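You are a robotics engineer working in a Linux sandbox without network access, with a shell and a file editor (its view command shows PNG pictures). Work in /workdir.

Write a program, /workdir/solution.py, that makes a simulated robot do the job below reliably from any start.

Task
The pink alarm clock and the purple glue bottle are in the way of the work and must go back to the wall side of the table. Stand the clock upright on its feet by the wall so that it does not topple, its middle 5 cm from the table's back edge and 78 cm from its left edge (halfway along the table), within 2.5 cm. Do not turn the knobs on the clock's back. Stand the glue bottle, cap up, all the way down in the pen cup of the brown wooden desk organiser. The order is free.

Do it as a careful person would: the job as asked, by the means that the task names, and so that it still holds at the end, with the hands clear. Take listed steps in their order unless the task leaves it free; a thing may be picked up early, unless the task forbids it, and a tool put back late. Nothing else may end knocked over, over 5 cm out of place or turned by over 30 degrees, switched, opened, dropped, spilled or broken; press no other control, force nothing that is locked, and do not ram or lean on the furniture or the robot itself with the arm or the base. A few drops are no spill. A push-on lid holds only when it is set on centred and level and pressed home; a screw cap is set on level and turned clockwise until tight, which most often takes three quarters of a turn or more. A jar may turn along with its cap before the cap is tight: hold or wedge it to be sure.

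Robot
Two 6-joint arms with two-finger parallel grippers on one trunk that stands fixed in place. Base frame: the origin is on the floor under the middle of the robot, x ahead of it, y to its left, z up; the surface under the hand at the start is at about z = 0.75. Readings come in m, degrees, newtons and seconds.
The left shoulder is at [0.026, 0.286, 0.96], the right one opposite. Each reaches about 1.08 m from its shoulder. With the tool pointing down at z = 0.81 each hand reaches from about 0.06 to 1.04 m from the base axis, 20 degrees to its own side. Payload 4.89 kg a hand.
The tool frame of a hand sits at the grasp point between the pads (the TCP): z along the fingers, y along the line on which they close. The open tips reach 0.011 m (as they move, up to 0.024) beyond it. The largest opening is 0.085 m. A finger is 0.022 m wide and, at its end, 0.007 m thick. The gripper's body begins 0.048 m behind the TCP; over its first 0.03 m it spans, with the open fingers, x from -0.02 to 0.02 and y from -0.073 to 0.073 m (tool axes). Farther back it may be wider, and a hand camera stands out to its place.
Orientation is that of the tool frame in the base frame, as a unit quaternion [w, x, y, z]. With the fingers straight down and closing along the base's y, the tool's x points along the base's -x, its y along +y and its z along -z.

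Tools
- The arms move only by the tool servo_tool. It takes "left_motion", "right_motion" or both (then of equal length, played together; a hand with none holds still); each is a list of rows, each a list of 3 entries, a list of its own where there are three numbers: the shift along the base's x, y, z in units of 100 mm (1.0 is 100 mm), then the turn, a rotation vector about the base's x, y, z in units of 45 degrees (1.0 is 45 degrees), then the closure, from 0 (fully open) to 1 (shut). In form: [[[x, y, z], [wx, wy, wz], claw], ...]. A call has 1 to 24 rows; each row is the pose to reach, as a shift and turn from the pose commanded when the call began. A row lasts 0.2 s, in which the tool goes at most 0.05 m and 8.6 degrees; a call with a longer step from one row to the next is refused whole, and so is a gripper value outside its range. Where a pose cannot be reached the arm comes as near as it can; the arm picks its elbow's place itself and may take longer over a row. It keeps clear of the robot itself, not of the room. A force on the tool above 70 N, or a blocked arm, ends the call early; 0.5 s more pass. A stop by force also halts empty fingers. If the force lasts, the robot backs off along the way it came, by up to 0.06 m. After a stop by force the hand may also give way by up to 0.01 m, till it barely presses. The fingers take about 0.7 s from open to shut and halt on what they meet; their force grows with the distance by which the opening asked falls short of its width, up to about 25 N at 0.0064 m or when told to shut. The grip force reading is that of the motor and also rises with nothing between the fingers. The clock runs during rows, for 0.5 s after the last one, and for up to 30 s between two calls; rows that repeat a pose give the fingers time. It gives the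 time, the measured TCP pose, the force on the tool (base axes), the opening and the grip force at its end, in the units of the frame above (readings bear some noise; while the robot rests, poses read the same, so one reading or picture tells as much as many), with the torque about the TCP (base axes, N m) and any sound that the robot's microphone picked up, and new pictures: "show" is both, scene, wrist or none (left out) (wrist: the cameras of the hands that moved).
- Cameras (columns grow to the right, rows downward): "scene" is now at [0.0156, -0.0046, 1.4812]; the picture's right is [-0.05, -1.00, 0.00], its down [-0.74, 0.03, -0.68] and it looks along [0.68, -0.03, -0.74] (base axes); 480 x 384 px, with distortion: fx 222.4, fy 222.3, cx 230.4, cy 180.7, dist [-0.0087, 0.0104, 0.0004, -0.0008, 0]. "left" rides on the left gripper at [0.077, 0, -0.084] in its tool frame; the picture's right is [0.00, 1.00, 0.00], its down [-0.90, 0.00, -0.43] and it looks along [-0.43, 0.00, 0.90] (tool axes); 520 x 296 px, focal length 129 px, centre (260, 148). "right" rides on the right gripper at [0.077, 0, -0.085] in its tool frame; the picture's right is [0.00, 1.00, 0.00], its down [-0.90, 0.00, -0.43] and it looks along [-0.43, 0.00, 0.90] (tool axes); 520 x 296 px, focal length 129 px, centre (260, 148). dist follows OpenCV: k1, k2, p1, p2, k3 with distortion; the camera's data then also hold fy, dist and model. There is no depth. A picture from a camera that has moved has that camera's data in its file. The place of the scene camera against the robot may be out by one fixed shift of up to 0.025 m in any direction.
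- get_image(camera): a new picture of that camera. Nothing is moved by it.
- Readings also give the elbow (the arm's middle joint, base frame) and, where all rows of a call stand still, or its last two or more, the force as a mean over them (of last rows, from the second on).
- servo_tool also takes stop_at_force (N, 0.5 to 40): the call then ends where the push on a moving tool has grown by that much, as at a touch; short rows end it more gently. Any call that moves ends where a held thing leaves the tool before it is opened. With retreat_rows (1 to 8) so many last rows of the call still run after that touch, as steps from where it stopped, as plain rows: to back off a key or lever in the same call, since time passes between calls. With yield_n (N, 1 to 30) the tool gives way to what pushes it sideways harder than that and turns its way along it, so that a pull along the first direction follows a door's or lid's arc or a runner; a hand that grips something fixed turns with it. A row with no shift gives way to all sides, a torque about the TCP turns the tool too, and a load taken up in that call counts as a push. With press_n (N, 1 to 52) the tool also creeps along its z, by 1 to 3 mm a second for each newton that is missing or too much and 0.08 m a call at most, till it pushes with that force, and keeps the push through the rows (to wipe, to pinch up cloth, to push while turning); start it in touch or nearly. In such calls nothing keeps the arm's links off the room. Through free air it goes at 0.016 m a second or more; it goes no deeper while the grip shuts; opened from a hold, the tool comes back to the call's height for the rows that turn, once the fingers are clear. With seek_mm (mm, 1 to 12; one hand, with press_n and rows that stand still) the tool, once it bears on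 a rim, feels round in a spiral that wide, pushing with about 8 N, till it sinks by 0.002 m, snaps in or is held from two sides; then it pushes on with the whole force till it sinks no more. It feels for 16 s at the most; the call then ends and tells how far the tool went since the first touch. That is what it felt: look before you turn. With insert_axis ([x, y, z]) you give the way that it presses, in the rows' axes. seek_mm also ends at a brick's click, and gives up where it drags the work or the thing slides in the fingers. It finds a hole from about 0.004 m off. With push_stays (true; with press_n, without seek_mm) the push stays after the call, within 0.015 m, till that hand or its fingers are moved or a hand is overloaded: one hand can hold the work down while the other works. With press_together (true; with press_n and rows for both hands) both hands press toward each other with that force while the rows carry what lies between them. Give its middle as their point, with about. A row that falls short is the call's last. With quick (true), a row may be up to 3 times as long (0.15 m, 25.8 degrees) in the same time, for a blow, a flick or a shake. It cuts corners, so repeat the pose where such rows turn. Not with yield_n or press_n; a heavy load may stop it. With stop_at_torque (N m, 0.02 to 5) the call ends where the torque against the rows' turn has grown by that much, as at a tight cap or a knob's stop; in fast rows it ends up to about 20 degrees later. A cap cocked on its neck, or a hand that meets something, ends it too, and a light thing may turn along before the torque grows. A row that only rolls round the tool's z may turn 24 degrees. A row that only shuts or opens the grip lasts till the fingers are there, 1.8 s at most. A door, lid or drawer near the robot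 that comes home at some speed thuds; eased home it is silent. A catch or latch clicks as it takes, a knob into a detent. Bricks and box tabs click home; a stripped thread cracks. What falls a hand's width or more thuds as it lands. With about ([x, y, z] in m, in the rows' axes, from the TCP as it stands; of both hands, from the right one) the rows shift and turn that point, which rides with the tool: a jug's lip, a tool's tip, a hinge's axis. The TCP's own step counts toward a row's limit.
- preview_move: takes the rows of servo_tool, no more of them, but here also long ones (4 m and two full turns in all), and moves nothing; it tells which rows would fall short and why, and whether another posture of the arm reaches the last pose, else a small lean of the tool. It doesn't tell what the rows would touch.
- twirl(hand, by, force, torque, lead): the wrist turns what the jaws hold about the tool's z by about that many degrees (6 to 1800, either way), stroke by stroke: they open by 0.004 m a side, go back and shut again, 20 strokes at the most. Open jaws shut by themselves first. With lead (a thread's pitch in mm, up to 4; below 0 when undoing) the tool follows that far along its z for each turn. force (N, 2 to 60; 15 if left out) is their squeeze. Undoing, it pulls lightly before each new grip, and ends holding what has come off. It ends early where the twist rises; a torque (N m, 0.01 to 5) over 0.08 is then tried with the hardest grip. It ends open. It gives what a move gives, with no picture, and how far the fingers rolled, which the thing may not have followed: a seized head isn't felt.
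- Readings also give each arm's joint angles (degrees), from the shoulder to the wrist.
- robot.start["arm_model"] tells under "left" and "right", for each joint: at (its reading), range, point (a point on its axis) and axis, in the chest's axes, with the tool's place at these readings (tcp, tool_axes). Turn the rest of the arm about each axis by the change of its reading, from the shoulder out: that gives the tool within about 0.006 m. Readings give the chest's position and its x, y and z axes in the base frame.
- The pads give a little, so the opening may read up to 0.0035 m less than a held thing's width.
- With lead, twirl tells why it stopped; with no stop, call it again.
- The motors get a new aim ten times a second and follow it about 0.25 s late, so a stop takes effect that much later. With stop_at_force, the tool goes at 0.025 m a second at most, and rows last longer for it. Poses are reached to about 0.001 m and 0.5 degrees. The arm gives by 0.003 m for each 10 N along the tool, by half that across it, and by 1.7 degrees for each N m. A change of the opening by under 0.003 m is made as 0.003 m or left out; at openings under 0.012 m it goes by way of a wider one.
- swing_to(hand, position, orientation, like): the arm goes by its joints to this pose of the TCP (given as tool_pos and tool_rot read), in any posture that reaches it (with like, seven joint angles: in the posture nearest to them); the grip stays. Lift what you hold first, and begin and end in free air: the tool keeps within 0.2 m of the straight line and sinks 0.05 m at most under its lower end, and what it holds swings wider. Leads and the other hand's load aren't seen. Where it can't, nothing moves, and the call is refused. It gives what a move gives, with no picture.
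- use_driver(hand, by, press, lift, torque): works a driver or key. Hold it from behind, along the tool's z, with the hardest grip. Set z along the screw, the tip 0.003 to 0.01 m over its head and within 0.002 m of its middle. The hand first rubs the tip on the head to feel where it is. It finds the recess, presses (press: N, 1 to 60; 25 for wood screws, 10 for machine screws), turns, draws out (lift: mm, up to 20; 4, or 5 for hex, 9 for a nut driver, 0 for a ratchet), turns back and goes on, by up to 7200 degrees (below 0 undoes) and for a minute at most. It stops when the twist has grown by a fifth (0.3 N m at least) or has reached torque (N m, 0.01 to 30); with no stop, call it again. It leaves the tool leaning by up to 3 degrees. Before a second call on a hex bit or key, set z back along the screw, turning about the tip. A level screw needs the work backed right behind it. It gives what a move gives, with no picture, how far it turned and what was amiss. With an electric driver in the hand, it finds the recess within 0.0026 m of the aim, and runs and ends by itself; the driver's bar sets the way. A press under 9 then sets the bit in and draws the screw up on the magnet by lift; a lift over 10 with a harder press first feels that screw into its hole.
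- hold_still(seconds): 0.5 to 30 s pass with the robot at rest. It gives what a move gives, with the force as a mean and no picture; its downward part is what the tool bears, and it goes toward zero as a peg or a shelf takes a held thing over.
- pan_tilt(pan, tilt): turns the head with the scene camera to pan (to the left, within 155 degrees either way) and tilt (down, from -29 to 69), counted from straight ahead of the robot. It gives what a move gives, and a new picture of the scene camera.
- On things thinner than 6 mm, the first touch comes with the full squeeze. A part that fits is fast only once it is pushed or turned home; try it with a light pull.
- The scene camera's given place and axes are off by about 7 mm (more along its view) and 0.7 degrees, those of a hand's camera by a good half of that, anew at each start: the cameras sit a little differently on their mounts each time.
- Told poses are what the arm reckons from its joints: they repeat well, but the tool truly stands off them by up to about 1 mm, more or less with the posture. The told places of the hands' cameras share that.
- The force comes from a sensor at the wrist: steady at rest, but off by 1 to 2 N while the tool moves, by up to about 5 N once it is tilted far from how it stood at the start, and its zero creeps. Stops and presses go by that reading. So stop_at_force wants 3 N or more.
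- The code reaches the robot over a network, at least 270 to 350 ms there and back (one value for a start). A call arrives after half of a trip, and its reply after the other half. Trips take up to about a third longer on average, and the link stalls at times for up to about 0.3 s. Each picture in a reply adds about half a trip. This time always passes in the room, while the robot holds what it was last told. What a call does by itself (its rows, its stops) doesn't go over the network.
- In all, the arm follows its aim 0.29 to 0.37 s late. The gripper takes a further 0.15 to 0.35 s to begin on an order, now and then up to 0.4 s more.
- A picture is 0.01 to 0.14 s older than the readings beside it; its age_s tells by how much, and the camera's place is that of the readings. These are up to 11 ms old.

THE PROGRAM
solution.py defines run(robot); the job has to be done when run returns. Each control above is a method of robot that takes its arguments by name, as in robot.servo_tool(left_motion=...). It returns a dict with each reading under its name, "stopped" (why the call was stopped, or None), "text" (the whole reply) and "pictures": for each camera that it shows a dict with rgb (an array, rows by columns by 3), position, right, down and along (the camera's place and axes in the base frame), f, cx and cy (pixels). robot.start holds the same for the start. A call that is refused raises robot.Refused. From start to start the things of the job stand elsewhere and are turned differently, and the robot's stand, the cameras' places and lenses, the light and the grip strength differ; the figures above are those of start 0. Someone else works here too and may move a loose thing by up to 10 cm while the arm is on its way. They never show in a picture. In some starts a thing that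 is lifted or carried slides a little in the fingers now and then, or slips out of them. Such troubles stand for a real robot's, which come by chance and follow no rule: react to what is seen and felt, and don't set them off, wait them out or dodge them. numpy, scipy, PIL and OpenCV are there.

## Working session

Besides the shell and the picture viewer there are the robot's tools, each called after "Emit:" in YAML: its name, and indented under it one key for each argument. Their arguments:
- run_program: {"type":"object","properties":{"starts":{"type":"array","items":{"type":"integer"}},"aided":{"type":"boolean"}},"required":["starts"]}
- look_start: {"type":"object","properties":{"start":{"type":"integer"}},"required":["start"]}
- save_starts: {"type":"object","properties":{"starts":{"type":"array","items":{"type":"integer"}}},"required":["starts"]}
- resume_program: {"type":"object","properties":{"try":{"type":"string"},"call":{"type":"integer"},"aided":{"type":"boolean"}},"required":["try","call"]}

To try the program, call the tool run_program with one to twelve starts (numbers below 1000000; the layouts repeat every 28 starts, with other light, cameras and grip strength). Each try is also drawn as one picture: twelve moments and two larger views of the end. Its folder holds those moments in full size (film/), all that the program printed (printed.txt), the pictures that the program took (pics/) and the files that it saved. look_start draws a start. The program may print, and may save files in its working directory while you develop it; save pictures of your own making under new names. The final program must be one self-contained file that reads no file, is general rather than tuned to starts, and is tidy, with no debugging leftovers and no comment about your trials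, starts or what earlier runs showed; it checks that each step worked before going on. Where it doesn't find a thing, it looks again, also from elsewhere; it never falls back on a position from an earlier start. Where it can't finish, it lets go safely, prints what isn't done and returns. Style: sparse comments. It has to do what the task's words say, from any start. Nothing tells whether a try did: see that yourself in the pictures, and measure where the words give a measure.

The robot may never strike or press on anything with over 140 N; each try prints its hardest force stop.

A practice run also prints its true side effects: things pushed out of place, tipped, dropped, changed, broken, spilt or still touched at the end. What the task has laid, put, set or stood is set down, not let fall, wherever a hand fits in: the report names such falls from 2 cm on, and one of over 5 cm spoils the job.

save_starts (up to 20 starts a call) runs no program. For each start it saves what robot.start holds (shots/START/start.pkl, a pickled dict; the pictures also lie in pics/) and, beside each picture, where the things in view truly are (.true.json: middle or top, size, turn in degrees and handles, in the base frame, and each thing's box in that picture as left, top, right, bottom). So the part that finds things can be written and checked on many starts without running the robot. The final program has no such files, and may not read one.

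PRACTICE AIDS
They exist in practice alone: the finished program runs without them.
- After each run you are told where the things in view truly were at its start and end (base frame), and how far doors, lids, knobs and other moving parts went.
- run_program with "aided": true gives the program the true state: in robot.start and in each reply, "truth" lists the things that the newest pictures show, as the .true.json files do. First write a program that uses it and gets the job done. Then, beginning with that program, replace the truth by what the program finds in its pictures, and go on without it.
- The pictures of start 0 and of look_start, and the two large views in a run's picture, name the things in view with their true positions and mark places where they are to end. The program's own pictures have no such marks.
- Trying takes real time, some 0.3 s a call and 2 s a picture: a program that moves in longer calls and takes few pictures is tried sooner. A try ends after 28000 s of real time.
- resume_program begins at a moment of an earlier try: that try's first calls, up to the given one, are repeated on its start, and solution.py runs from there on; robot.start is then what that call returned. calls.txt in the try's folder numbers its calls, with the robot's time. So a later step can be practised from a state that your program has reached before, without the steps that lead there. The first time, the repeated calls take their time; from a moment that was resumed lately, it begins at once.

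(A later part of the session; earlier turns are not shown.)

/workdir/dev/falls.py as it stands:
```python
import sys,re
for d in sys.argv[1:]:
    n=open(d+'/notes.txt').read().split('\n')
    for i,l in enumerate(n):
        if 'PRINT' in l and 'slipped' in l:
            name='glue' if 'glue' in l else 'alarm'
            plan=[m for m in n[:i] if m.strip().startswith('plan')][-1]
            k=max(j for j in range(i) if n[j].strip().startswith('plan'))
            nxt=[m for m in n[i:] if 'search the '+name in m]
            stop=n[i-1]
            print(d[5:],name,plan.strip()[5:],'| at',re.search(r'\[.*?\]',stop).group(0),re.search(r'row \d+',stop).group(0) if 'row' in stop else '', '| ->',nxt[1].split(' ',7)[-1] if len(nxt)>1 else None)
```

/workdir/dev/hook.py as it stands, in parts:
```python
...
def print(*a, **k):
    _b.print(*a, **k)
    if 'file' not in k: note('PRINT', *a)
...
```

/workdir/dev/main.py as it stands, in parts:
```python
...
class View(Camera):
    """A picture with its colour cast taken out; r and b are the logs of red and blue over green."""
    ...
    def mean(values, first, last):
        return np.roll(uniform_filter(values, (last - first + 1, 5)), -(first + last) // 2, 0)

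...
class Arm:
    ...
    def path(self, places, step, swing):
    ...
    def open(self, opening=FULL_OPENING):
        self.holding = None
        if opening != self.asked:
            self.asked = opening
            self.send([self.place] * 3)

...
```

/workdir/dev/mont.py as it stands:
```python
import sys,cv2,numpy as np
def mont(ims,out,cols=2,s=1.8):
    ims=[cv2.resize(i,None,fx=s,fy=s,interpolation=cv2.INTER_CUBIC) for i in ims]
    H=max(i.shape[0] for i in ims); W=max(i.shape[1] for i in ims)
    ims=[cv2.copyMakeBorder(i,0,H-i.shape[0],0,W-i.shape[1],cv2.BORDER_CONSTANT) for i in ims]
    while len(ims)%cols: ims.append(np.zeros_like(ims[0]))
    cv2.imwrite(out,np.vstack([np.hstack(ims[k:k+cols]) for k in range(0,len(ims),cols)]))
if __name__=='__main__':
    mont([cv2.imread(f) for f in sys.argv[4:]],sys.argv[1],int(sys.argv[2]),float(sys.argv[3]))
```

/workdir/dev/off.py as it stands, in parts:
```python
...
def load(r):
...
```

Emit:
run_program:
  starts: [88,89,90,91,92,93,94,95,96,97,98,99]

```text
start 88: the program ran to its end; ended at 142 s after 76 calls; force stops 0; side effects: none; picture: runs/043_start88/film.png
truly, at the start (base frame, m): alarm clock middle [0.46, -0.091, 0.821], turned -90.0 degrees; work table middle [0.599, 0.12, 0.375], turned -90.0 degrees; glue bottle middle [0.392, 0.139, 0.818], turned -168.0 degrees; organiser pen cup top [0.966, -0.134, 0.754], turned -90.0 degrees; glue bottle cap middle [0.392, 0.139, 0.88], turned -168.0 degrees; flexible wire lead middle [0.541, 0.136, 0.754], turned 80.0 degrees; checker power switch middle [0.588, -0.297, 0.791], turned to -12.0 degrees (shut -12.0, open 12.0); checker test key middle [0.588, -0.335, 0.794], slid to -0.0 (shut 0.0, open 0.003); banded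 lead hank middle [0.611, 0.042, 0.769], turned -90.0 degrees; clip checker middle [0.615, -0.335, 0.778], turned -90.0 degrees; flexible wire lead middle [0.575, 0.01, 0.783], turned 122.0 degrees; clock time knob middle [0.483, -0.107, 0.813], turned to -0.0 degrees (shut 0.0, open 360.0); flexible wire lead middle [0.601, 0.01, 0.775], turned 135.0 degrees; pass tray middle [0.503, -0.197, 0.763], turned -90.0 degrees; flexible wire lead middle [0.678, -0.312, 0.754], turned -178.0 degrees; clock alarm knob middle [0.483, -0.075, 0.813], turned to -0.0 degrees (shut 0.0, open 360.0)
truly, at the end (base frame, m): alarm clock middle [0.954, 0.123, 0.821], turned -89.0 degrees; work table middle [0.599, 0.12, 0.375], turned -90.0 degrees; glue bottle middle [0.967, -0.13, 0.822], turned -159.0 degrees; organiser pen cup top [0.966, -0.134, 0.754], turned -90.0 degrees
truly, parts that move: checker power switch turns from -12 (shut) to 12 (open) degrees: -12 at the start, -12 to -12 on the way, -12 at the end; checker test key slides from 0 (shut) to 3 (open) mm: -0 at the start, -0 to -0 on the way, -0 at the end; clock time knob turns from 0 (shut) to 360 (open) degrees: -0 at the start, -0 to -0 on the way, -0 at the end; clock alarm knob turns from 0 (shut) to 360 (open) degrees: -0 at the start, -0 to -0 on the way, -0 at the end; organiser upper drawer slides from 0 (shut) to 42 (open) mm: 0 at the start, 0 to 0 on the way, 0 at the end; organiser lower drawer slides from 0 (shut) to 42 (open) mm: 0 at the start, 0 to 0 on the way, 0 at the end

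start 89: the program ran to its end; ended at 198 s after 101 calls; force stops 0; side effects: none; picture: runs/043_start89/film.png
truly, at the start (base frame, m): alarm clock middle [0.46, -0.091, 0.821], turned -90.0 degrees; work table middle [0.599, 0.12, 0.375], turned -90.0 degrees; glue bottle middle [0.27, -0.063, 0.818], turned 150.0 degrees; organiser pen cup top [0.966, -0.134, 0.754], turned -90.0 degrees; checker test key middle [0.588, -0.335, 0.794], slid to -0.0 (shut 0.0, open 0.003); checker power switch middle [0.588, -0.297, 0.791], turned to -12.0 degrees (shut -12.0, open 12.0); clip checker middle [0.615, -0.335, 0.778], turned -90.0 degrees; flexible wire lead middle [0.541, 0.136, 0.754], turned 80.0 degrees; flexible wire lead middle [0.678, -0.312, 0.754], turned -178.0 degrees; flexible wire lead middle [0.691, -0.318, 0.754], turned 179.0 degrees; flexible wire lead middle [0.704, -0.324, 0.754], turned 177.0 degrees; flexible wire lead middle [0.717, -0.33, 0.754], turned 175.0 degrees; rework tray middle [0.503, -0.377, 0.763], turned -90.0 degrees; flexible wire lead middle [0.73, -0.312, 0.754], turned 173.0 degrees; smoky storage box middle [0.835, -0.415, 0.825], turned -90.0 degrees; banded lead hank middle [0.611, 0.042, 0.769], turned -90.0 degrees
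truly, at the end (base frame, m): alarm clock middle [0.95, 0.124, 0.821], turned -88.0 degrees; work table middle [0.599, 0.12, 0.375], turned -90.0 degrees; glue bottle middle [0.967, -0.128, 0.822], turned -159.0 degrees; organiser pen cup top [0.966, -0.134, 0.754], turned -90.0 degrees
truly, parts that move: checker test key slides from 0 (shut) to 3 (open) mm: -0 at the start, -0 to -0 on the way, -0 at the end; checker power switch turns from -12 (shut) to 12 (open) degrees: -12 at the start, -12 to -12 on the way, -12 at the end; organiser upper drawer slides from 0 (shut) to 42 (open) mm: 0 at the start, 0 to 0 on the way, 0 at the end; organiser lower drawer slides from 0 (shut) to 42 (open) mm: 0 at the start, 0 to 0 on the way, 0 at the end
standing the glue bottle in the pen cup: it slipped out of the fingers

start 90: the program ran to its end; ended at 206 s after 103 calls; force stops 0; side effects: none; picture: runs/043_start90/film.png
truly, at the start (base frame, m): alarm clock middle [0.46, -0.091, 0.821], turned -90.0 degrees; work table middle [0.599, 0.12, 0.375], turned -90.0 degrees; glue bottle middle [0.276, 0.215, 0.818], turned 32.0 degrees; organiser pen cup top [0.966, -0.134, 0.754], turned -90.0 degrees; checker power switch middle [0.588, -0.297, 0.791], turned to -12.0 degrees (shut -12.0, open 12.0); checker test key middle [0.588, -0.335, 0.794], slid to -0.0 (shut 0.0, open 0.003); stiff wire lead middle [0.74, 0.382, 0.769], turned -173.0 degrees; stiff wire lead middle [0.695, 0.44, 0.77], turned -11.0 degrees; clip checker middle [0.615, -0.335, 0.778], turned -90.0 degrees; stiff wire lead middle [0.715, 0.421, 0.766], turned -35.0 degrees; stiff wire lead middle [0.741, 0.396, 0.765], turned 159.0 degrees; stiff wire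 lead middle [0.707, 0.449, 0.77], turned -167.0 degrees; stiff wire lead middle [0.727, 0.436, 0.772], turned -168.0 degrees; stiff wire lead middle [0.694, 0.466, 0.775], turned -179.0 degrees; stiff wire lead middle [0.677, 0.453, 0.763], turned 20.0 degrees; flexible wire lead middle [0.612, 0.462, 0.754], turned 26.0 degrees
truly, at the end (base frame, m): alarm clock middle [0.957, 0.121, 0.821], turned -90.0 degrees; work table middle [0.599, 0.12, 0.375], turned -90.0 degrees; glue bottle middle [0.966, -0.13, 0.822], turned -67.0 degrees; organiser pen cup top [0.966, -0.134, 0.754], turned -90.0 degrees
truly, parts that move: checker power switch turns from -12 (shut) to 12 (open) degrees: -12 at the start, -12 to -12 on the way, -12 at the end; checker test key slides from 0 (shut) to 3 (open) mm: -0 at the start, -0 to -0 on the way, -0 at the end; clock time knob turns from 0 (shut) to 360 (open) degrees: -0 at the start, -0 to -0 on the way, -0 at the end; alarm switch slides from 0 (shut) to 9 (open) mm: 0 at the start, 0 to 0 on the way, 0 at the end; organiser upper drawer slides from 0 (shut) to 42 (open) mm: 0 at the start, 0 to 0 on the way, 0 at the end; organiser lower drawer slides from 0 (shut) to 42 (open) mm: 0 at the start, 0 to 0 on the way, 0 at the end
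standing the glue bottle in the pen cup: it slipped out of the fingers

start 91: the program ran to its end; ended at 143 s after 75 calls; force stops 0; side effects: none; picture: runs/043_start91/film.png
truly, at the start (base frame, m): alarm clock middle [0.46, -0.041, 0.821], turned -90.0 degrees; work table middle [0.599, 0.17, 0.375], turned -90.0 degrees; glue bottle middle [0.38, 0.086, 0.818], turned -32.0 degrees; organiser pen cup top [0.966, -0.084, 0.754], turned -90.0 degrees; alarm switch middle [0.482, -0.036, 0.831], slid to 0.0 (shut 0.0, open 0.009); clock time knob middle [0.483, -0.057, 0.813], turned to -0.0 degrees (shut 0.0, open 360.0); clock alarm knob middle [0.483, -0.025, 0.813], turned to -0.0 degrees (shut 0.0, open 360.0); checker power switch middle [0.588, -0.247, 0.791], turned to -12.0 degrees (shut -12.0, open 12.0); pass tray middle [0.503, -0.147, 0.763], turned -90.0 degrees; checker test key middle [0.588, -0.285, 0.794], slid to -0.0 (shut 0.0, open 0.003); flexible wire lead middle [0.776, 0.136, 0.788], turned 141.0 degrees; flexible wire lead middle [0.541, 0.186, 0.754], turned 80.0 degrees; clip checker middle [0.615, -0.285, 0.778], turned -90.0 degrees; flexible wire lead middle [0.784, 0.121, 0.786], turned 149.0 degrees; glue bottle cap middle [0.38, 0.086, 0.88], turned -32.0 degrees; flexible wire lead middle [0.772, 0.096, 0.785], turned 158.0 degrees
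truly, at the end (base frame, m): alarm clock middle [0.956, 0.174, 0.821], turned -88.0 degrees; work table middle [0.599, 0.17, 0.375], turned -90.0 degrees; glue bottle middle [0.968, -0.078, 0.822], turned -101.0 degrees; organiser pen cup top [0.966, -0.084, 0.754], turned -90.0 degrees
truly, parts that move: alarm switch slides from 0 (shut) to 9 (open) mm: 0 at the start, 0 to 0 on the way, 0 at the end; clock time knob turns from 0 (shut) to 360 (open) degrees: -0 at the start, -0 to -0 on the way, -0 at the end; clock alarm knob turns from 0 (shut) to 360 (open) degrees: -0 at the start, -0 to -0 on the way, -0 at the end; checker power switch turns from -12 (shut) to 12 (open) degrees: -12 at the start, -12 to -12 on the way, -12 at the end; checker test key slides from 0 (shut) to 3 (open) mm: -0 at the start, -0 to -0 on the way, -0 at the end; organiser upper drawer slides from 0 (shut) to 42 (open) mm: 0 at the start, 0 to 0 on the way, 0 at the end; organiser lower drawer slides from 0 (shut) to 42 (open) mm: 0 at the start, 0 to 0 on the way, 0 at the end

start 92: the program ran to its end; ended at 144 s after 75 calls; force stops 0; side effects: none; picture: runs/043_start92/film.png
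truly, at the start (base frame, m): alarm clock middle [0.46, -0.291, 0.821], turned -90.0 degrees; work table middle [0.598, -0.08, 0.375], turned -90.0 degrees; glue bottle middle [0.314, 0.107, 0.818], turned -147.0 degrees; organiser pen cup top [0.966, -0.334, 0.754], turned -90.0 degrees; glue bottle cap middle [0.314, 0.107, 0.88], turned -147.0 degrees; alarm switch middle [0.482, -0.286, 0.831], slid to 0.0 (shut 0.0, open 0.009); flexible wire lead middle [0.541, -0.064, 0.754], turned 80.0 degrees; clock alarm knob middle [0.483, -0.275, 0.813], turned to -0.0 degrees (shut 0.0, open 360.0); flexible wire lead middle [0.612, 0.262, 0.754], turned 26.0 degrees; flexible wire lead middle [0.616, 0.28, 0.754], turned -141.0 degrees; flexible wire lead middle [0.589, 0.294, 0.754], turned 1.0 degrees; stiff wire lead middle [0.695, 0.24, 0.77], turned -11.0 degrees; stiff wire lead middle [0.74, 0.182, 0.769], turned -173.0 degrees; flexible wire lead middle [0.618, 0.297, 0.754], turned 34.0 degrees; stiff wire lead middle [0.677, 0.253, 0.763], turned 20.0 degrees; stiff wire lead middle [0.715, 0.221, 0.766], turned -35.0 degrees
truly, at the end (base frame, m): alarm clock middle [0.954, -0.073, 0.821], turned -91.0 degrees; work table middle [0.598, -0.08, 0.375], turned -90.0 degrees; glue bottle middle [0.969, -0.329, 0.822], turned -113.0 degrees; organiser pen cup top [0.966, -0.334, 0.754], turned -90.0 degrees
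truly, parts that move: alarm switch slides from 0 (shut) to 9 (open) mm: 0 at the start, 0 to 0 on the way, 0 at the end; clock alarm knob turns from 0 (shut) to 360 (open) degrees: -0 at the start, -0 to -0 on the way, -0 at the end; checker power switch turns from -12 (shut) to 12 (open) degrees: -12 at the start, -12 to -12 on the way, -12 at the end; checker test key slides from 0 (shut) to 3 (open) mm: -0 at the start, -0 to -0 on the way, -0 at the end; organiser upper drawer slides from 0 (shut) to 42 (open) mm: 0 at the start, 0 to 0 on the way, 0 at the end; organiser lower drawer slides from 0 (shut) to 42 (open) mm: 0 at the start, 0 to 0 on the way, 0 at the end

start 93: the program ran to its end; ended at 145 s after 76 calls; force stops 0; side effects: none; picture: runs/043_start93/film.png
truly, at the start (base frame, m): alarm clock middle [0.46, -0.091, 0.821], turned -90.0 degrees; work table middle [0.599, 0.12, 0.375], turned -90.0 degrees; glue bottle middle [0.365, 0.145, 0.818], turned 1.0 degrees; organiser pen cup top [0.966, -0.134, 0.754], turned -90.0 degrees; checker power switch middle [0.588, -0.297, 0.791], turned to -12.0 degrees (shut -12.0, open 12.0); checker test key middle [0.588, -0.335, 0.794], slid to -0.0 (shut 0.0, open 0.003); clip checker middle [0.615, -0.335, 0.778], turned -90.0 degrees; flexible wire lead middle [0.678, -0.312, 0.754], turned -178.0 degrees; flexible wire lead middle [0.691, -0.318, 0.754], turned 179.0 degrees; flexible wire lead middle [0.704, -0.324, 0.754], turned 177.0 degrees; flexible wire lead middle [0.73, -0.312, 0.754], turned 173.0 degrees; flexible wire lead middle [0.717, -0.33, 0.754], turned 175.0 degrees; flexible wire lead middle [0.541, 0.136, 0.754], turned 80.0 degrees; insulating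 tape roll middle [0.8, -0.34, 0.763], turned -90.0 degrees; smoky storage box middle [0.835, -0.415, 0.825], turned -90.0 degrees; stiff wire lead middle [0.74, 0.382, 0.769], turned -173.0 degrees
truly, at the end (base frame, m): alarm clock middle [0.954, 0.123, 0.821], turned -89.0 degrees; work table middle [0.599, 0.12, 0.375], turned -90.0 degrees; glue bottle middle [0.967, -0.132, 0.822], turned -7.0 degrees; organiser pen cup top [0.966, -0.134, 0.754], turned -90.0 degrees
truly, parts that move: checker power switch turns from -12 (shut) to 12 (open) degrees: -12 at the start, -12 to -12 on the way, -12 at the end; checker test key slides from 0 (shut) to 3 (open) mm: -0 at the start, -0 to -0 on the way, -0 at the end; organiser upper drawer slides from 0 (shut) to 42 (open) mm: 0 at the start, 0 to 0 on the way, 0 at the end; organiser lower drawer slides from 0 (shut) to 42 (open) mm: 0 at the start, 0 to 0 on the way, 0 at the end

start 94: the program ran to its end; ended at 145 s after 76 calls; force stops 0; side effects: none; picture: runs/043_start94/film.png
truly, at the start (base frame, m): alarm clock middle [0.46, -0.091, 0.821], turned -90.0 degrees; work table middle [0.599, 0.12, 0.375], turned -90.0 degrees; glue bottle middle [0.378, 0.122, 0.818], turned -44.0 degrees; organiser pen cup top [0.966, -0.134, 0.754], turned -90.0 degrees; checker test key middle [0.588, -0.335, 0.794], slid to -0.0 (shut 0.0, open 0.003); checker power switch middle [0.588, -0.297, 0.791], turned to -12.0 degrees (shut -12.0, open 12.0); clip checker middle [0.615, -0.335, 0.778], turned -90.0 degrees; flexible wire lead middle [0.678, -0.312, 0.754], turned -178.0 degrees; flexible wire lead middle [0.691, -0.318, 0.754], turned 179.0 degrees; flexible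 wire lead middle [0.704, -0.324, 0.754], turned 177.0 degrees; flexible wire lead middle [0.717, -0.33, 0.754], turned 175.0 degrees; flexible wire lead middle [0.73, -0.312, 0.754], turned 173.0 degrees; flexible wire lead middle [0.612, 0.462, 0.754], turned 26.0 degrees; rework tray middle [0.503, -0.377, 0.763], turned -90.0 degrees; stiff wire lead middle [0.74, 0.382, 0.769], turned -173.0 degrees; glue bottle cap middle [0.378, 0.122, 0.88], turned -44.0 degrees
truly, at the end (base frame, m): alarm clock middle [0.956, 0.124, 0.821], turned -90.0 degrees; work table middle [0.599, 0.12, 0.375], turned -90.0 degrees; glue bottle middle [0.969, -0.131, 0.822], turned -31.0 degrees; organiser pen cup top [0.966, -0.134, 0.754], turned -90.0 degrees
truly, parts that move: checker test key slides from 0 (shut) to 3 (open) mm: -0 at the start, -0 to -0 on the way, -0 at the end; checker power switch turns from -12 (shut) to 12 (open) degrees: -12 at the start, -12 to -12 on the way, -12 at the end; organiser upper drawer slides from 0 (shut) to 42 (open) mm: 0 at the start, 0 to 0 on the way, 0 at the end; organiser lower drawer slides from 0 (shut) to 42 (open) mm: 0 at the start, 0 to 0 on the way, 0 at the end

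start 95: the program ran to its end; ended at 177 s after 95 calls; force stops 0; side effects: none; picture: runs/043_start95/film.png
truly, at the start (base frame, m): alarm clock middle [0.46, -0.091, 0.821], turned -90.0 degrees; work table middle [0.599, 0.12, 0.375], turned -90.0 degrees; glue bottle middle [0.276, 0.018, 0.818], turned -176.0 degrees; organiser pen cup top [0.966, -0.134, 0.754], turned -90.0 degrees; checker test key middle [0.588, -0.335, 0.794], slid to -0.0 (shut 0.0, open 0.003); checker power switch middle [0.588, -0.297, 0.791], turned to -12.0 degrees (shut -12.0, open 12.0); clip checker middle [0.615, -0.335, 0.778], turned -90.0 degrees; smoky storage box middle [0.835, -0.415, 0.825], turned -90.0 degrees; flexible wire lead middle [0.541, 0.136, 0.754], turned 80.0 degrees; stiff wire lead middle [0.74, 0.382, 0.769], turned -173.0 degrees; flexible wire lead middle [0.704, -0.324, 0.754], turned 177.0 degrees; flexible wire lead middle [0.717, -0.33, 0.754], turned 175.0 degrees; flexible wire lead middle [0.691, -0.318, 0.754], turned 179.0 degrees; flexible wire lead middle [0.678, -0.312, 0.754], turned -178.0 degrees; stiff wire lead middle [0.741, 0.396, 0.765], turned 159.0 degrees; flexible wire lead middle [0.73, -0.312, 0.754], turned 173.0 degrees
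truly, at the end (base frame, m): alarm clock middle [0.956, 0.124, 0.821], turned -91.0 degrees; work table middle [0.599, 0.12, 0.375], turned -90.0 degrees; glue bottle middle [0.968, -0.129, 0.822], turned -130.0 degrees; organiser pen cup top [0.966, -0.134, 0.754], turned -90.0 degrees
truly, parts that move: checker test key slides from 0 (shut) to 3 (open) mm: -0 at the start, -0 to -0 on the way, -0 at the end; checker power switch turns from -12 (shut) to 12 (open) degrees: -12 at the start, -12 to -12 on the way, -12 at the end; organiser upper drawer slides from 0 (shut) to 42 (open) mm: 0 at the start, 0 to 0 on the way, 0 at the end; organiser lower drawer slides from 0 (shut) to 42 (open) mm: 0 at the start, 0 to 0 on the way, 0 at the end

start 96: the program ran to its end; ended at 144 s after 76 calls; force stops 0; side effects: none; picture: runs/043_start96/film.png
truly, at the start (base frame, m): alarm clock middle [0.46, -0.091, 0.821], turned -90.0 degrees; work table middle [0.599, 0.12, 0.375], turned -90.0 degrees; glue bottle middle [0.421, 0.188, 0.818], turned -179.0 degrees; organiser pen cup top [0.966, -0.134, 0.754], turned -90.0 degrees; glue bottle cap middle [0.421, 0.188, 0.88], turned -179.0 degrees; checker power switch middle [0.588, -0.297, 0.791], turned to -12.0 degrees (shut -12.0, open 12.0); checker test key middle [0.588, -0.335, 0.794], slid to -0.0 (shut 0.0, open 0.003); clip checker middle [0.615, -0.335, 0.778], turned -90.0 degrees; flexible wire lead middle [0.678, -0.312, 0.754], turned -178.0 degrees; flexible wire lead middle [0.691, -0.318, 0.754], turned 179.0 degrees; flexible wire lead middle [0.704, -0.324, 0.754], turned 177.0 degrees; flexible wire lead middle [0.717, -0.33, 0.754], turned 175.0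 degrees; flexible wire lead middle [0.73, -0.312, 0.754], turned 173.0 degrees; flexible wire lead middle [0.541, 0.136, 0.754], turned 80.0 degrees; rework tray middle [0.503, -0.377, 0.763], turned -90.0 degrees; pass tray middle [0.503, -0.197, 0.763], turned -90.0 degrees
truly, at the end (base frame, m): alarm clock middle [0.952, 0.124, 0.821], turned -87.0 degrees; work table middle [0.599, 0.12, 0.375], turned -90.0 degrees; glue bottle middle [0.966, -0.129, 0.822], turned -179.0 degrees; organiser pen cup top [0.966, -0.134, 0.754], turned -90.0 degrees
truly, parts that move: checker power switch turns from -12 (shut) to 12 (open) degrees: -12 at the start, -12 to -12 on the way, -12 at the end; checker test key slides from 0 (shut) to 3 (open) mm: -0 at the start, -0 to -0 on the way, -0 at the end; clock time knob turns from 0 (shut) to 360 (open) degrees: -0 at the start, -0 to -0 on the way, -0 at the end; alarm switch slides from 0 (shut) to 9 (open) mm: 0 at the start, 0 to 0 on the way, 0 at the end; organiser upper drawer slides from 0 (shut) to 42 (open) mm: 0 at the start, 0 to 0 on the way, 0 at the end; organiser lower drawer slides from 0 (shut) to 42 (open) mm: 0 at the start, 0 to 0 on the way, 0 at the end

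start 97: the program ran to its end; ended at 151 s after 76 calls; force stops 0; side effects: none; picture: runs/043_start97/film.png
truly, at the start (base frame, m): alarm clock middle [0.46, -0.041, 0.821], turned -90.0 degrees; work table middle [0.599, 0.17, 0.375], turned -90.0 degrees; glue bottle middle [0.344, 0.128, 0.818], turned -110.0 degrees; organiser pen cup top [0.966, -0.084, 0.754], turned -90.0 degrees; alarm switch middle [0.482, -0.036, 0.831], slid to 0.0 (shut 0.0, open 0.009); clock time knob middle [0.483, -0.057, 0.813], turned to -0.0 degrees (shut 0.0, open 360.0); clock alarm knob middle [0.483, -0.025, 0.813], turned to -0.0 degrees (shut 0.0, open 360.0); checker power switch middle [0.588, -0.247, 0.791], turned to -12.0 degrees (shut -12.0, open 12.0); pass tray middle [0.503, -0.147, 0.763], turned -90.0 degrees; checker test key middle [0.588, -0.285, 0.794], slid to -0.0 (shut 0.0, open 0.003); flexible wire lead middle [0.541, 0.186, 0.754], turned 80.0 degrees; clip checker middle [0.615, -0.285, 0.778], turned -90.0 degrees; banded lead hank middle [0.611, 0.092, 0.769], turned -90.0 degrees; flexible wire lead middle [0.776, 0.136, 0.788], turned 141.0 degrees; flexible wire lead middle [0.575, 0.06, 0.783], turned 122.0 degrees; flexible wire lead middle [0.601, 0.06, 0.775], turned 135.0 degrees
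truly, at the end (base frame, m): alarm clock middle [0.951, 0.173, 0.821], turned -88.0 degrees; work table middle [0.599, 0.17, 0.375], turned -90.0 degrees; glue bottle middle [0.97, -0.079, 0.822], turned 163.0 degrees; organiser pen cup top [0.966, -0.084, 0.754], turned -90.0 degrees
truly, parts that move: alarm switch slides from 0 (shut) to 9 (open) mm: 0 at the start, 0 to 0 on the way, 0 at the end; clock time knob turns from 0 (shut) to 360 (open) degrees: -0 at the start, -0 to -0 on the way, -0 at the end; clock alarm knob turns from 0 (shut) to 360 (open) degrees: -0 at the start, -0 to -0 on the way, -0 at the end; checker power switch turns from -12 (shut) to 12 (open) degrees: -12 at the start, -12 to -12 on the way, -12 at the end; checker test key slides from 0 (shut) to 3 (open) mm: -0 at the start, -0 to -0 on the way, -0 at the end; organiser upper drawer slides from 0 (shut) to 42 (open) mm: 0 at the start, 0 to 0 on the way, 0 at the end; organiser lower drawer slides from 0 (shut) to 42 (open) mm: 0 at the start, 0 to 0 on the way, 0 at the end

start 98: the program ran to its end; ended at 141 s after 75 calls; force stops 0; side effects: none; picture: runs/043_start98/film.png
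truly, at the start (base frame, m): alarm clock middle [0.46, -0.091, 0.821], turned -90.0 degrees; work table middle [0.599, 0.12, 0.375], turned -90.0 degrees; glue bottle middle [0.268, 0.275, 0.818], turned -103.0 degrees; organiser pen cup top [0.966, -0.134, 0.754], turned -90.0 degrees; pass tray middle [0.503, -0.197, 0.763], turned -90.0 degrees; checker power switch middle [0.588, -0.297, 0.791], turned to -12.0 degrees (shut -12.0, open 12.0); checker test key middle [0.588, -0.335, 0.794], slid to -0.0 (shut 0.0, open 0.003); flexible wire lead middle [0.575, 0.01, 0.783], turned 122.0 degrees; flexible wire lead middle [0.601, 0.01, 0.775], turned 135.0 degrees; clip checker middle [0.615, -0.335, 0.778], turned -90.0 degrees; banded lead hank middle [0.611, 0.042, 0.769], turned -90.0 degrees; flexible wire lead middle [0.678, -0.312, 0.754], turned -178.0 degrees; rework tray middle [0.503, -0.377, 0.763], turned -90.0 degrees; flexible wire lead middle [0.691, -0.318, 0.754], turned 179.0 degrees; flexible wire lead middle [0.704, -0.324, 0.754], turned 177.0 degrees; glue bottle cap middle [0.268, 0.275, 0.88], turned -103.0 degrees
truly, at the end (base frame, m): alarm clock middle [0.957, 0.126, 0.821], turned -90.0 degrees; work table middle [0.599, 0.12, 0.375], turned -90.0 degrees; glue bottle middle [0.966, -0.132, 0.822], turned 167.0 degrees; organiser pen cup top [0.966, -0.134, 0.754], turned -90.0 degrees
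truly, parts that move: checker power switch turns from -12 (shut) to 12 (open) degrees: -12 at the start, -12 to -12 on the way, -12 at the end; checker test key slides from 0 (shut) to 3 (open) mm: -0 at the start, -0 to -0 on the way, -0 at the end; organiser upper drawer slides from 0 (shut) to 42 (open) mm: 0 at the start, 0 to 0 on the way, 0 at the end; organiser lower drawer slides from 0 (shut) to 42 (open) mm: 0 at the start, 0 to 0 on the way, 0 at the end

start 99: the program ran to its end; ended at 144 s after 79 calls; force stops 0; side effects: none; picture: runs/043_start99/film.png
truly, at the start (base frame, m): alarm clock middle [0.46, -0.091, 0.821], turned -90.0 degrees; work table middle [0.599, 0.12, 0.375], turned -90.0 degrees; glue bottle middle [0.326, 0.153, 0.818], turned 151.0 degrees; organiser pen cup top [0.966, -0.134, 0.754], turned -90.0 degrees; clock alarm knob middle [0.483, -0.075, 0.813], turned to -0.0 degrees (shut 0.0, open 360.0); checker power switch middle [0.588, -0.297, 0.791], turned to -12.0 degrees (shut -12.0, open 12.0); pass tray middle [0.503, -0.197, 0.763], turned -90.0 degrees; checker test key middle [0.588, -0.335, 0.794], slid to -0.0 (shut 0.0, open 0.003); flexible wire lead middle [0.541, 0.137, 0.754], turned 80.0 degrees; clip checker middle [0.615, -0.335, 0.778], turned -90.0 degrees; glue bottle cap middle [0.326, 0.153, 0.88], turned 151.0 degrees; banded lead hank middle [0.611, 0.042, 0.769], turned -90.0 degrees; flexible wire lead middle [0.575, 0.01, 0.783], turned 122.0 degrees; flexible wire lead middle [0.776, 0.086, 0.788], turned 142.0 degrees; rework tray middle [0.503, -0.377, 0.763], turned -90.0 degrees; flexible wire lead middle [0.601, 0.01, 0.775], turned 135.0 degrees
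truly, at the end (base frame, m): alarm clock middle [0.956, 0.125, 0.821], turned -88.0 degrees; work table middle [0.599, 0.12, 0.375], turned -90.0 degrees; glue bottle middle [0.968, -0.129, 0.822], turned -158.0 degrees; organiser pen cup top [0.966, -0.134, 0.754], turned -90.0 degrees
truly, parts that move: clock alarm knob turns from 0 (shut) to 360 (open) degrees: -0 at the start, -0 to -0 on the way, -0 at the end; checker power switch turns from -12 (shut) to 12 (open) degrees: -12 at the start, -12 to -12 on the way, -12 at the end; checker test key slides from 0 (shut) to 3 (open) mm: -0 at the start, -0 to -0 on the way, -0 at the end; organiser upper drawer slides from 0 (shut) to 42 (open) mm: 0 at the start, 0 to 0 on the way, 0 at the end; organiser lower drawer slides from 0 (shut) to 42 (open) mm: 0 at the start, 0 to 0 on the way, 0 at the end
```

```bash
cd /workdir; grep -v -e cover -e "fit the" runs/043_start95/notes.txt | cut -c1-190 | sed -n 1,75p; python3 dev/falls.py runs/043_*
```

```text
1 servo left 2.6 [0.6498, 0.3007, 1.2998] [2.0, 1.4, -0.4] 0.0852  
2 servo right 4.9 [0.6502, -0.3003, 1.3006] [-2.1, 0.2, 0.9] 0.0852  
3 get_image {'camera': 'left'} 
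   calibrate left 1.0
4 get_image {'camera': 'right'} 
   calibrate right 1.0
5 pan_tilt {'pan': 0, 'tilt': 47} 
   search the alarm clock [ 0.4628 -0.0945  0.811 ] yaw 1.4 tilt 0.0
7 servo right 12.0 [0.462, -0.0941, 0.9989] [0.5, 0.2, 0.2] 0.0852  
8 get_image {'camera': 'right'} 
   search the alarm clock None
9 servo right 16.1 [0.6504, -0.3004, 1.3008] [-2.5, 0.7, 1.5] 0.0852  
10 pan_tilt {'pan': 20, 'tilt': 55} 
   search the alarm clock [ 0.4667 -0.092   0.811 ] yaw 2.7 tilt 0.0
12 servo right 21.7 [0.4665, -0.0913, 0.9995] [0.3, 0.4, 0.4] 0.0852  
13 get_image {'camera': 'right'} 
   search the alarm clock None
14 servo right 25.6 [0.6507, -0.3005, 1.3002] [-2.2, 0.5, 1.3] 0.0852  
15 pan_tilt {'pan': -20, 'tilt': 55} 
   search the alarm clock [ 0.458  -0.0942  0.811 ] yaw 0.6 tilt 0.0
17 servo right 31.4 [0.4569, -0.094, 0.9996] [0.2, 0.1, 0.0] 0.0852  
18 get_image {'camera': 'right'} 
   search the alarm clock [ 0.4535 -0.0918  0.811 ] yaw -5.3 tilt 0.0
19 servo right 35.4 [0.6508, -0.3004, 1.3005] [-2.7, 0.6, 1.5] 0.0852  
20 pan_tilt {'pan': 0, 'tilt': 47} 
   search the desk organiser [ 0.9834 -0.1895  0.796 ] yaw 1.1 tilt 0.0
22 servo right 40.7 [0.8193, -0.1889, 1.0] [-1.7, 0.3, 1.3] 0.0852  
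23 get_image {'camera': 'right'} 
   search the desk organiser [ 0.9665 -0.1804  0.7959] yaw -0.3 tilt 0.0
24 servo right 44.2 [0.6511, -0.3003, 1.2997] [-2.5, 0.4, 1.0] 0.0852  
25 pan_tilt {'pan': 0, 'tilt': 47} 
   search the glue bottle [0.2801 0.0163 0.818 ] yaw 0.1 tilt 0.0
27 servo right 50.5 [0.2792, 0.0165, 0.9998] [0.7, 0.9, 0.4] 0.0852  
28 get_image {'camera': 'right'} 
   search the glue bottle [0.2766 0.0185 0.818 ] yaw -0.2 tilt 0.0
   plan right [0.2734 0.0305 0.848 ] yaw -75.2 tilt 135.0
30 servo right 55.0 [0.268, 0.0541, 0.9983] [0.1, 2.6, -0.6] 0.0852  
31 get_image {'camera': 'right'} 
   search the glue bottle [0.2758 0.0175 0.8181] yaw -4.6 tilt 0.0
32 servo right 57.8 [0.2679, 0.0539, 0.9982] [0.2, 2.4, -0.5] 0.0553  
33 servo right 59.6 [0.269, 0.0543, 0.9078] [0.7, 2.5, 0.1] 0.0553  
34 get_image {'camera': 'right'} 
35 servo right 61.3 [0.2677, 0.0541, 0.9078] [0.4, 2.0, -0.5] 0.0553  
36 servo right 64.8 [0.2726, 0.0302, 0.8489] [0.4, 2.5, -0.5] 0.0553  
37 get_image {'camera': 'right'} 
38 servo right 67.4 [0.2726, 0.0303, 0.8491] [0.0, 2.4, -0.1] 0.0304  
39 servo right 69.7 [0.2732, 0.0299, 1.0215] [0.8, 3.1, -1.1] 0.0304  
40 servo right 74.3 [0.8868, -0.1238, 1.0061] [-1.8, 1.9, 0.3] 0.0304  
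41 get_image {'camera': 'right'} 
   see_held the glue bottle [ 0.8979 -0.1287  0.975 ] yaw -26.9 tilt 3.1 held [13.5  0.8 30.5]
   search the desk organiser [ 0.9659 -0.1799  0.7962] yaw 0.1 tilt 0.0
42 servo right 77.2 [0.9572, -0.1229, 0.9997] [-1.5, 1.2, 0.6] 0.0304  
43 get_image {'camera': 'right'} 
   see_held the glue bottle [ 0.9657 -0.1284  0.9678] yaw -28.2 tilt 2.7 held [13.8 -0.4 30.5]
44 servo right 83.7 [0.9569, -0.1227, 0.8869] [-1.7, 1.3, -0.3] 0.0304  
45 servo right 85.4 [0.9562, -0.1237, 0.869] [-1.6, 1.2, 1.1] 0.0304  
46 servo right 87.1 [0.9562, -0.1237, 0.8691] [-1.5, 0.8, 1.3] 0.0384  
47 servo right 89.2 [0.9129, -0.1014, 0.9192] [-1.7, 1.3, 0.3] 0.0384  
48 servo right 91.5 [0.913, -0.1015, 0.9193] [-1.7, 1.4, 0.8] 0.0852  
49 get_image {'camera': 'right'} 
50 servo right 93.5 [0.9131, -0.1014, 1.0005] [-1.7, 1.1, 1.2] 0.0852  
51 servo right 96.8 [0.6498, -0.3001, 1.2995] [-2.2, 0.1, 1.0] 0.0852  
53 servo left 101.0 [0.6998, 0.7504, 1.03] [0.1, -0.2, -0.5] 0.0852  
54 get_image {'camera': 'left'} 
   edge 1 0.8984640676384631
56 servo left 106.2 [0.8497, 0.1175, 1.0] [0.8, 0.4, -0.4] 0.0852  
57 get_image {'camera': 'left'} 
   edge 0 0.9959862684716433
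   clock_goal [0.94598627 0.11846407 0.811     ]
58 servo left 109.8 [0.6503, 0.3003, 1.2998] [2.9, 0.5, -0.4] 0.0852  
59 pan_tilt {'pan': 0, 'tilt': 47} 
   search the alarm clock [ 0.4628 -0.0951  0.811 ] yaw -0.9 tilt 0.0
61 servo right 115.2 [0.4619, -0.0951, 1.0002] [0.7, -0.3, 0.0] 0.0852  
62 get_image {'camera': 'right'} 
   search the alarm clock None
043_start89 glue right [ 0.2658 -0.0502  0.848 ] yaw -74.9 tilt 135.0 | at [0.2657, -0.0517, 0.993] row 6 | -> [ 0.2629 -0.0571  0.818 ] yaw -0.0 tilt 0.0
043_start90 glue right [0.2738 0.2027 0.848 ] yaw 74.8 tilt 135.0 | at [0.2752, 0.2024, 0.9318] row 4 | -> [0.2779 0.2107 0.818 ] yaw 0.2 tilt 0.0
```

```bash
cd /workdir; grep -v -e "fit the" runs/043_start95/notes.txt | cut -c1-150 | sed -n 80,140p; cat dev/pv.py; python3 dev/pv.py 2 2 043_start95:8,13,18,62
```

```text
61 servo right 115.2 [0.4619, -0.0951, 1.0002] [0.7, -0.3, 0.0] 0.0852  
62 get_image {'camera': 'right'} 
   search the alarm clock None
63 servo right 119.1 [0.6508, -0.3001, 1.3] [-2.7, 0.2, 0.5] 0.0852  
64 pan_tilt {'pan': 20, 'tilt': 55} 
   search the alarm clock [ 0.4671 -0.0925  0.811 ] yaw 1.6 tilt 0.0
66 servo right 124.7 [0.4673, -0.0922, 0.9998] [0.2, -0.4, -0.4] 0.0852  
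67 get_image {'camera': 'right'} 
   search the alarm clock None
68 servo right 128.7 [0.6503, -0.3005, 1.3003] [-2.8, 0.4, 0.7] 0.0852  
69 pan_tilt {'pan': -20, 'tilt': 55} 
   search the alarm clock [ 0.4583 -0.094   0.811 ] yaw 0.7 tilt 0.0
71 servo right 134.5 [0.4575, -0.0934, 1.0001] [0.3, -0.2, 0.1] 0.0852  
72 get_image {'camera': 'right'} 
   search the alarm clock [ 0.4534 -0.0912  0.811 ] yaw -6.1 tilt 0.0
73 servo right 138.4 [0.6505, -0.3008, 1.3] [-2.2, 0.6, 0.8] 0.0852  
   plan left [ 0.4564 -0.0915  0.83  ] yaw -6.1 tilt 130.0
75 servo left 142.5 [0.4292, -0.0894, 0.9774] [2.6, 1.3, -0.1] 0.0852  
76 get_image {'camera': 'left'} 
   search the alarm clock [ 0.4586 -0.0911  0.8104] yaw 0.7 tilt 0.1
77 servo left 145.0 [0.4358, -0.0906, 0.8873] [1.8, 0.9, 0.4] 0.0852  
78 get_image {'camera': 'left'} 
   cover the alarm clock confirm 0.97
79 servo left 146.7 [0.4326, -0.0905, 0.887] [3.4, 0.9, 0.5] 0.0852  
80 servo left 150.2 [0.4609, -0.0917, 0.8301] [2.6, 0.8, 0.2] 0.0852  
81 get_image {'camera': 'left'} 
   cover the alarm clock confirm 0.70
82 servo left 153.0 [0.4606, -0.0917, 0.8301] [2.1, 0.4, 0.1] 0.0824  
83 servo left 154.7 [0.4604, -0.0909, 0.91] [3.1, 0.7, -1.8] 0.0824  
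84 servo left 158.4 [0.8878, 0.1243, 0.91] [2.2, 0.9, -1.4] 0.0824  
85 get_image {'camera': 'left'} 
   cover the alarm clock see_held 0.91
   see_held the alarm clock [0.8851 0.1235 0.89  ] yaw -1.5 tilt 0.8 held [17.1 -0.9 10.7]
86 servo left 161.2 [0.9582, 0.124, 0.9012] [2.5, 1.0, -1.6] 0.0824  
87 get_image {'camera': 'left'} 
   cover the alarm clock see_held 0.90
   see_held the alarm clock [0.9555 0.1236 0.8815] yaw 0.8 tilt 1.3 held [17.  -0.3 10.4]
88 servo left 163.3 [0.9585, 0.1238, 0.8753] [2.8, 0.4, -1.1] 0.0824  
89 servo left 165.4 [0.9576, 0.1242, 0.8456] [2.5, 1.0, -1.4] 0.0824  
90 servo left 168.0 [0.9573, 0.1235, 0.8305] [1.4, 0.6, -0.3] 0.0824 stopped in row 9 (left hand): the force on the tool changed by as much 
   lower gap -0.0002
91 servo left 169.5 [0.9574, 0.1235, 0.8305] [1.8, 0.6, 0.1] 0.0852  
92 servo left 171.6 [0.9044, 0.1238, 0.8756] [2.5, 1.0, 0.3] 0.0852  
93 get_image {'camera': 'left'} 
94 servo left 173.8 [0.9049, 0.1233, 1.0001] [2.3, 0.6, 0.0] 0.0852  
95 servo left 177.0 [0.6497, 0.3005, 1.2998] [2.5, 0.9, -0.2] 0.0852  
import pickle,sys,numpy as np
sys.path[:0]=['/workdir/dev']
from mont import mont
ims=[]
for a in sys.argv[3:]:
    r,ks=a.split(':'); L=pickle.load(open(f'/workdir/runs/{r}/calls.pkl','rb'))
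    for k in ks.split(','):
        ims+=[np.ascontiguousarray(p['rgb'][:,:,::-1]) for p in L[int(k)][2]['pictures'].values()]
mont(ims,'/tmp/a.png',int(sys.argv[1]),float(sys.argv[2]))
```

View /tmp/a.png

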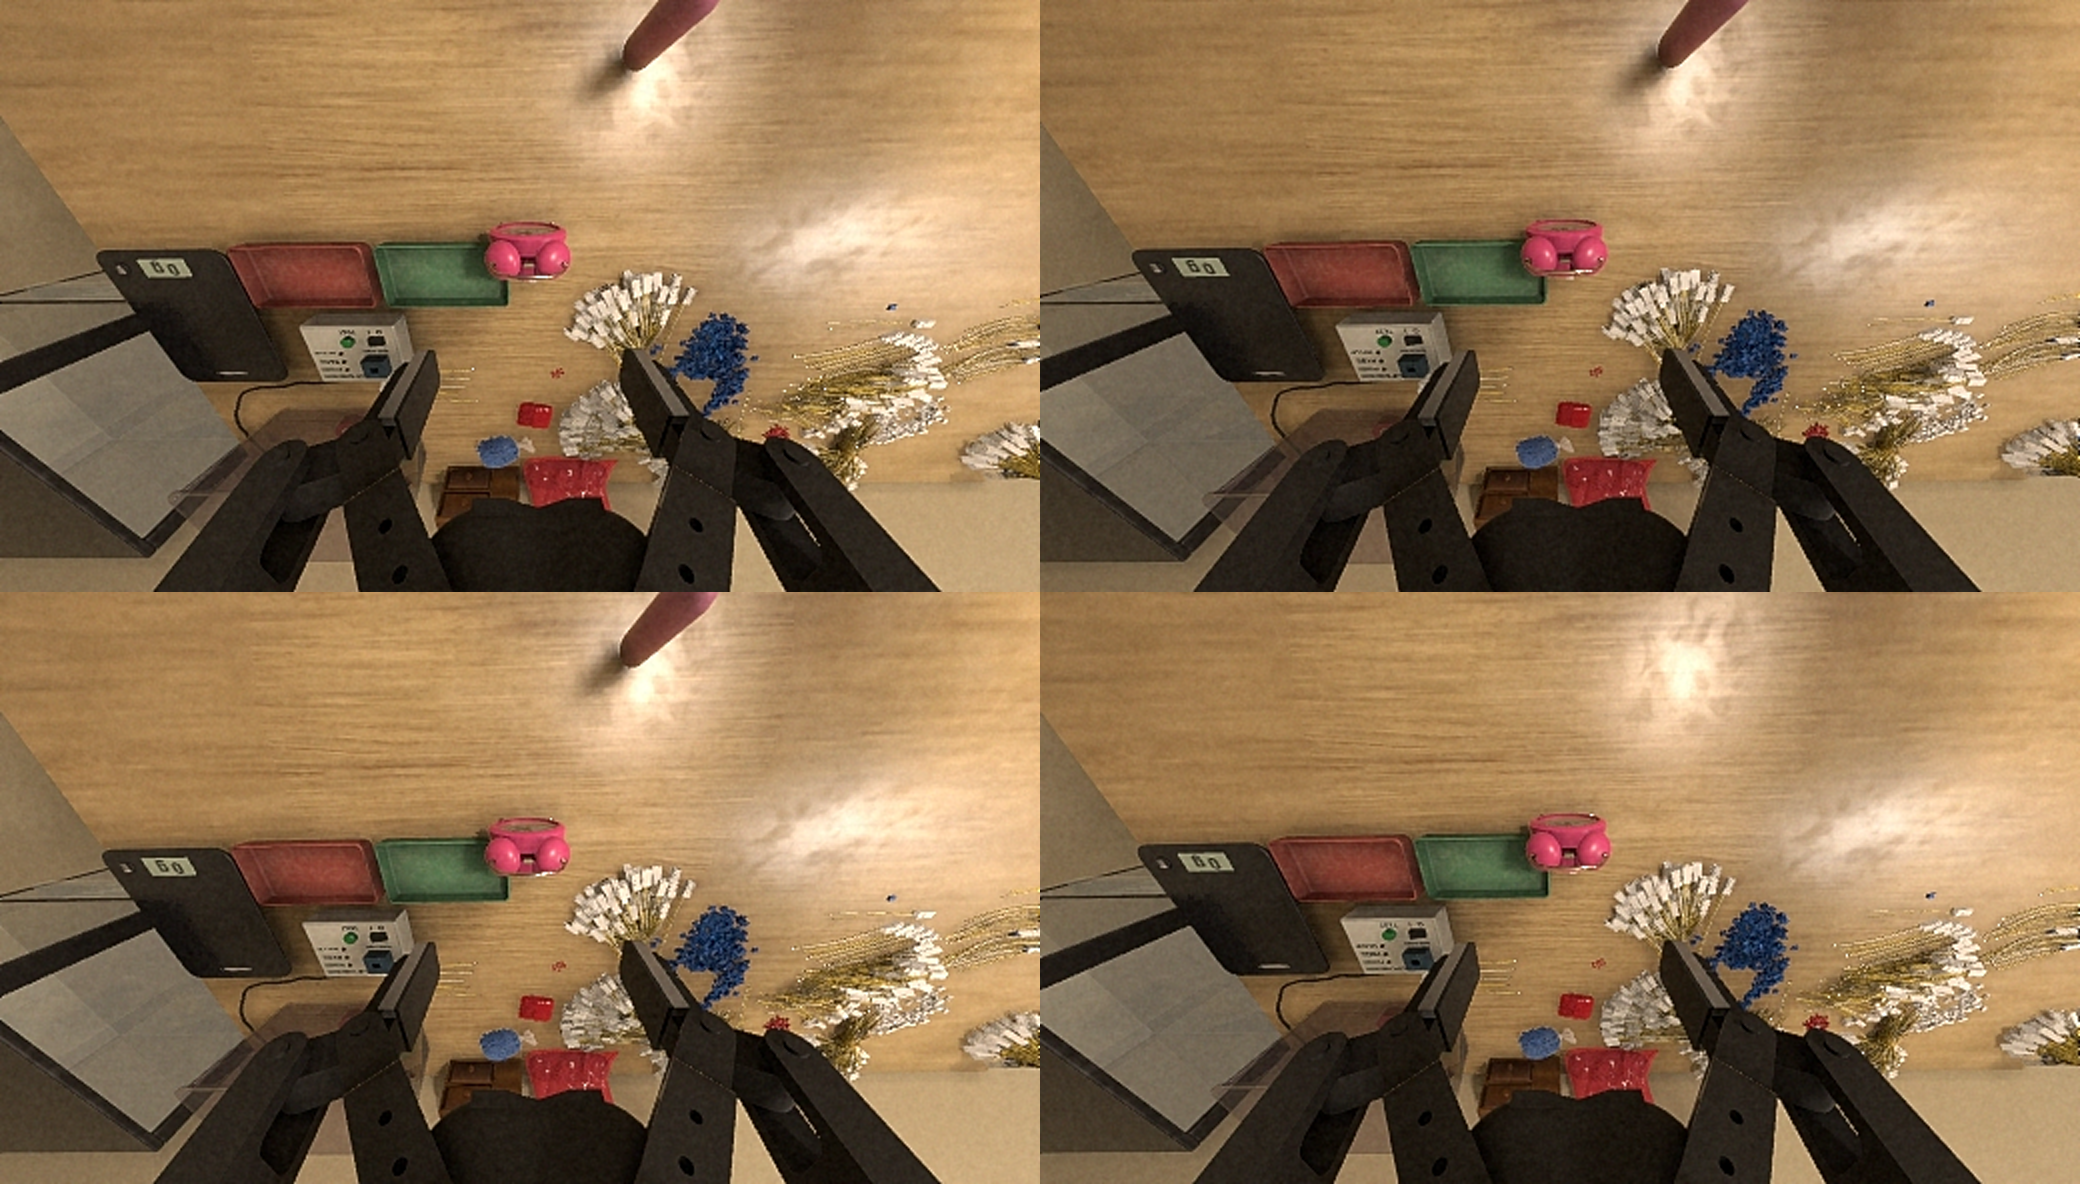

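```bash
cd /workdir; cat dev/t_search.py | head -60; cat > /tmp/c.py <<'E'
import pickle,sys,numpy as np,glob
sys.path.insert(0,'/workdir/dev')
from main import *
np.set_printoptions(precision=2,suppress=True,linewidth=200)
rows=[]
for d in sorted(glob.glob('/workdir/runs/0[34]*_start*/calls.pkl')):
    L=pickle.load(open(d,'rb'))
    for k in (3,4,5):
        if len(L)<=k or not isinstance(L[k][2],dict): continue
        for n,p in L[k][2].get('pictures',{}).items():
            v=View(p)
            m=(v.r>0.7)&(v.b>-0.15)&(v.light>40)
            rgb=p['rgb'].astype(float)+4
            ok=rgb[...,1]>50
            rows.append((np.median(np.log(rgb[...,2]/rgb[...,0])[ok]),d.split('/')[-2],n))
rows.sort()
print(rows[:10]);print(rows[-10:])
L=pickle.load(open('/workdir/runs/043_start95/calls.pkl','rb'))
v=View(L[8][2]['pictures']['right'])
for name,(x,y) in dict(bell=(250,128),bell2=(276,130),body=(262,122),tray=(150,138),tape=(267,207),bag=(285,240),wood=(100,60),wall=(480,270),floor=(60,220),bottle=(335,12)).items():
    print(name,v.r[y-1:y+2,x-1:x+2].mean().round(2),v.b[y-1:y+2,x-1:x+2].mean().round(2),v.light[y,x])
E
python3 /tmp/c.py
```

```text
exec(open('/workdir/dev/off.py').read())
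D=[load(r) for r in RUNS]
for thing,tags in ((CLOCK,['scene','c_hover','end']),(BOTTLE,['scene','b_hover']),(ORGANISER,['scene','b_cuplook'])):
    for tag in tags:
        out=[];t0=time.time()
        for L in D:
            ls=[l for l in L if l['tag']==tag][:1]
            if not ls: continue
            l=ls[0]; p=tru(l['truth'],thing); v=View(l['pic'],l['fix'])
            s=thing.search(v,None if l['cam']=='scene' else p)
            out.append('none' if s is None else '%.0f/%.0f/%.0f'%(np.linalg.norm(change(p,s)[0])*1000,tilt(s),np.degrees(change(p,s)[1][2])))
        print(thing.name,tag,out,'%.2f'%((time.time()-t0)/len(out)))
for L in D:
    l=[l for l in L if l['tag']=='corner'][0]; v=View(l['pic'],l['fix']); tx,ty,_=l['truth']['work table']['centre']
    a,b=table_edge(v,1,(0.4,1.2),(0.45,1.0)),table_edge(v,0,(0.8,1.3),(ty-.4,ty+.78))
    print(a and round((a-ty-.78)*1000,1),b and round((b-tx-.3985)*1000,1),end=' | ')
[(np.float64(-0.4826756014217245), '043_start95', 'right'), (np.float64(-0.45874647472110114), '043_start95', 'scene'), (np.float64(-0.42534647866199343), '039_start58', 'right'), (np.float64(-0.4163347803450682), '042_start86', 'scene'), (np.float64(-0.40863468286944343), '039_start59', 'right'), (np.float64(-0.3997993705724871), '039_start34', 'right'), (np.float64(-0.3958956570920136), '040_start85', 'right'), (np.float64(-0.38776553100876343), '040_start70', 'right'), (np.float64(-0.3813675565291038), '043_start95', 'left'), (np.float64(-0.3801473001238745), '039_start42', 'right')]
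[(np.float64(-0.15082288973458366), '042_start73', 'scene'), (np.float64(-0.14732471475685843), '035_start28', 'scene'), (np.float64(-0.1446963764881305), '040_start68', 'left'), (np.float64(-0.13858616328614667), '040_start68', 'scene'), (np.float64(-0.13438719070841865), '031_start8', 'scene'), (np.float64(-0.12344419109112166), '039_start56', 'left'), (np.float64(-0.12210269680089984), '040_start65', 'scene'), (np.float64(-0.12201495056296358), '030_start0', 'right'), (np.float64(-0.12201495056296358), '041_start0', 'right'), (np.float64(-0.10241500542806953), '043_start94', 'scene')]
bell 1.05 0.32 129.64905
bell2 0.74 0.17 164.14534
body 1.08 0.35 113.29971
tray 0.7 -0.23 88.94
tape 1.46 -0.03 72.64675
bag 1.12 -0.02 76.789116
wood 0.25 -0.47 134.15013
wall 0.16 -0.32 162.90129
floor 0.08 -0.19 105.0247
bottle 0.58 -0.15 76.00189
```

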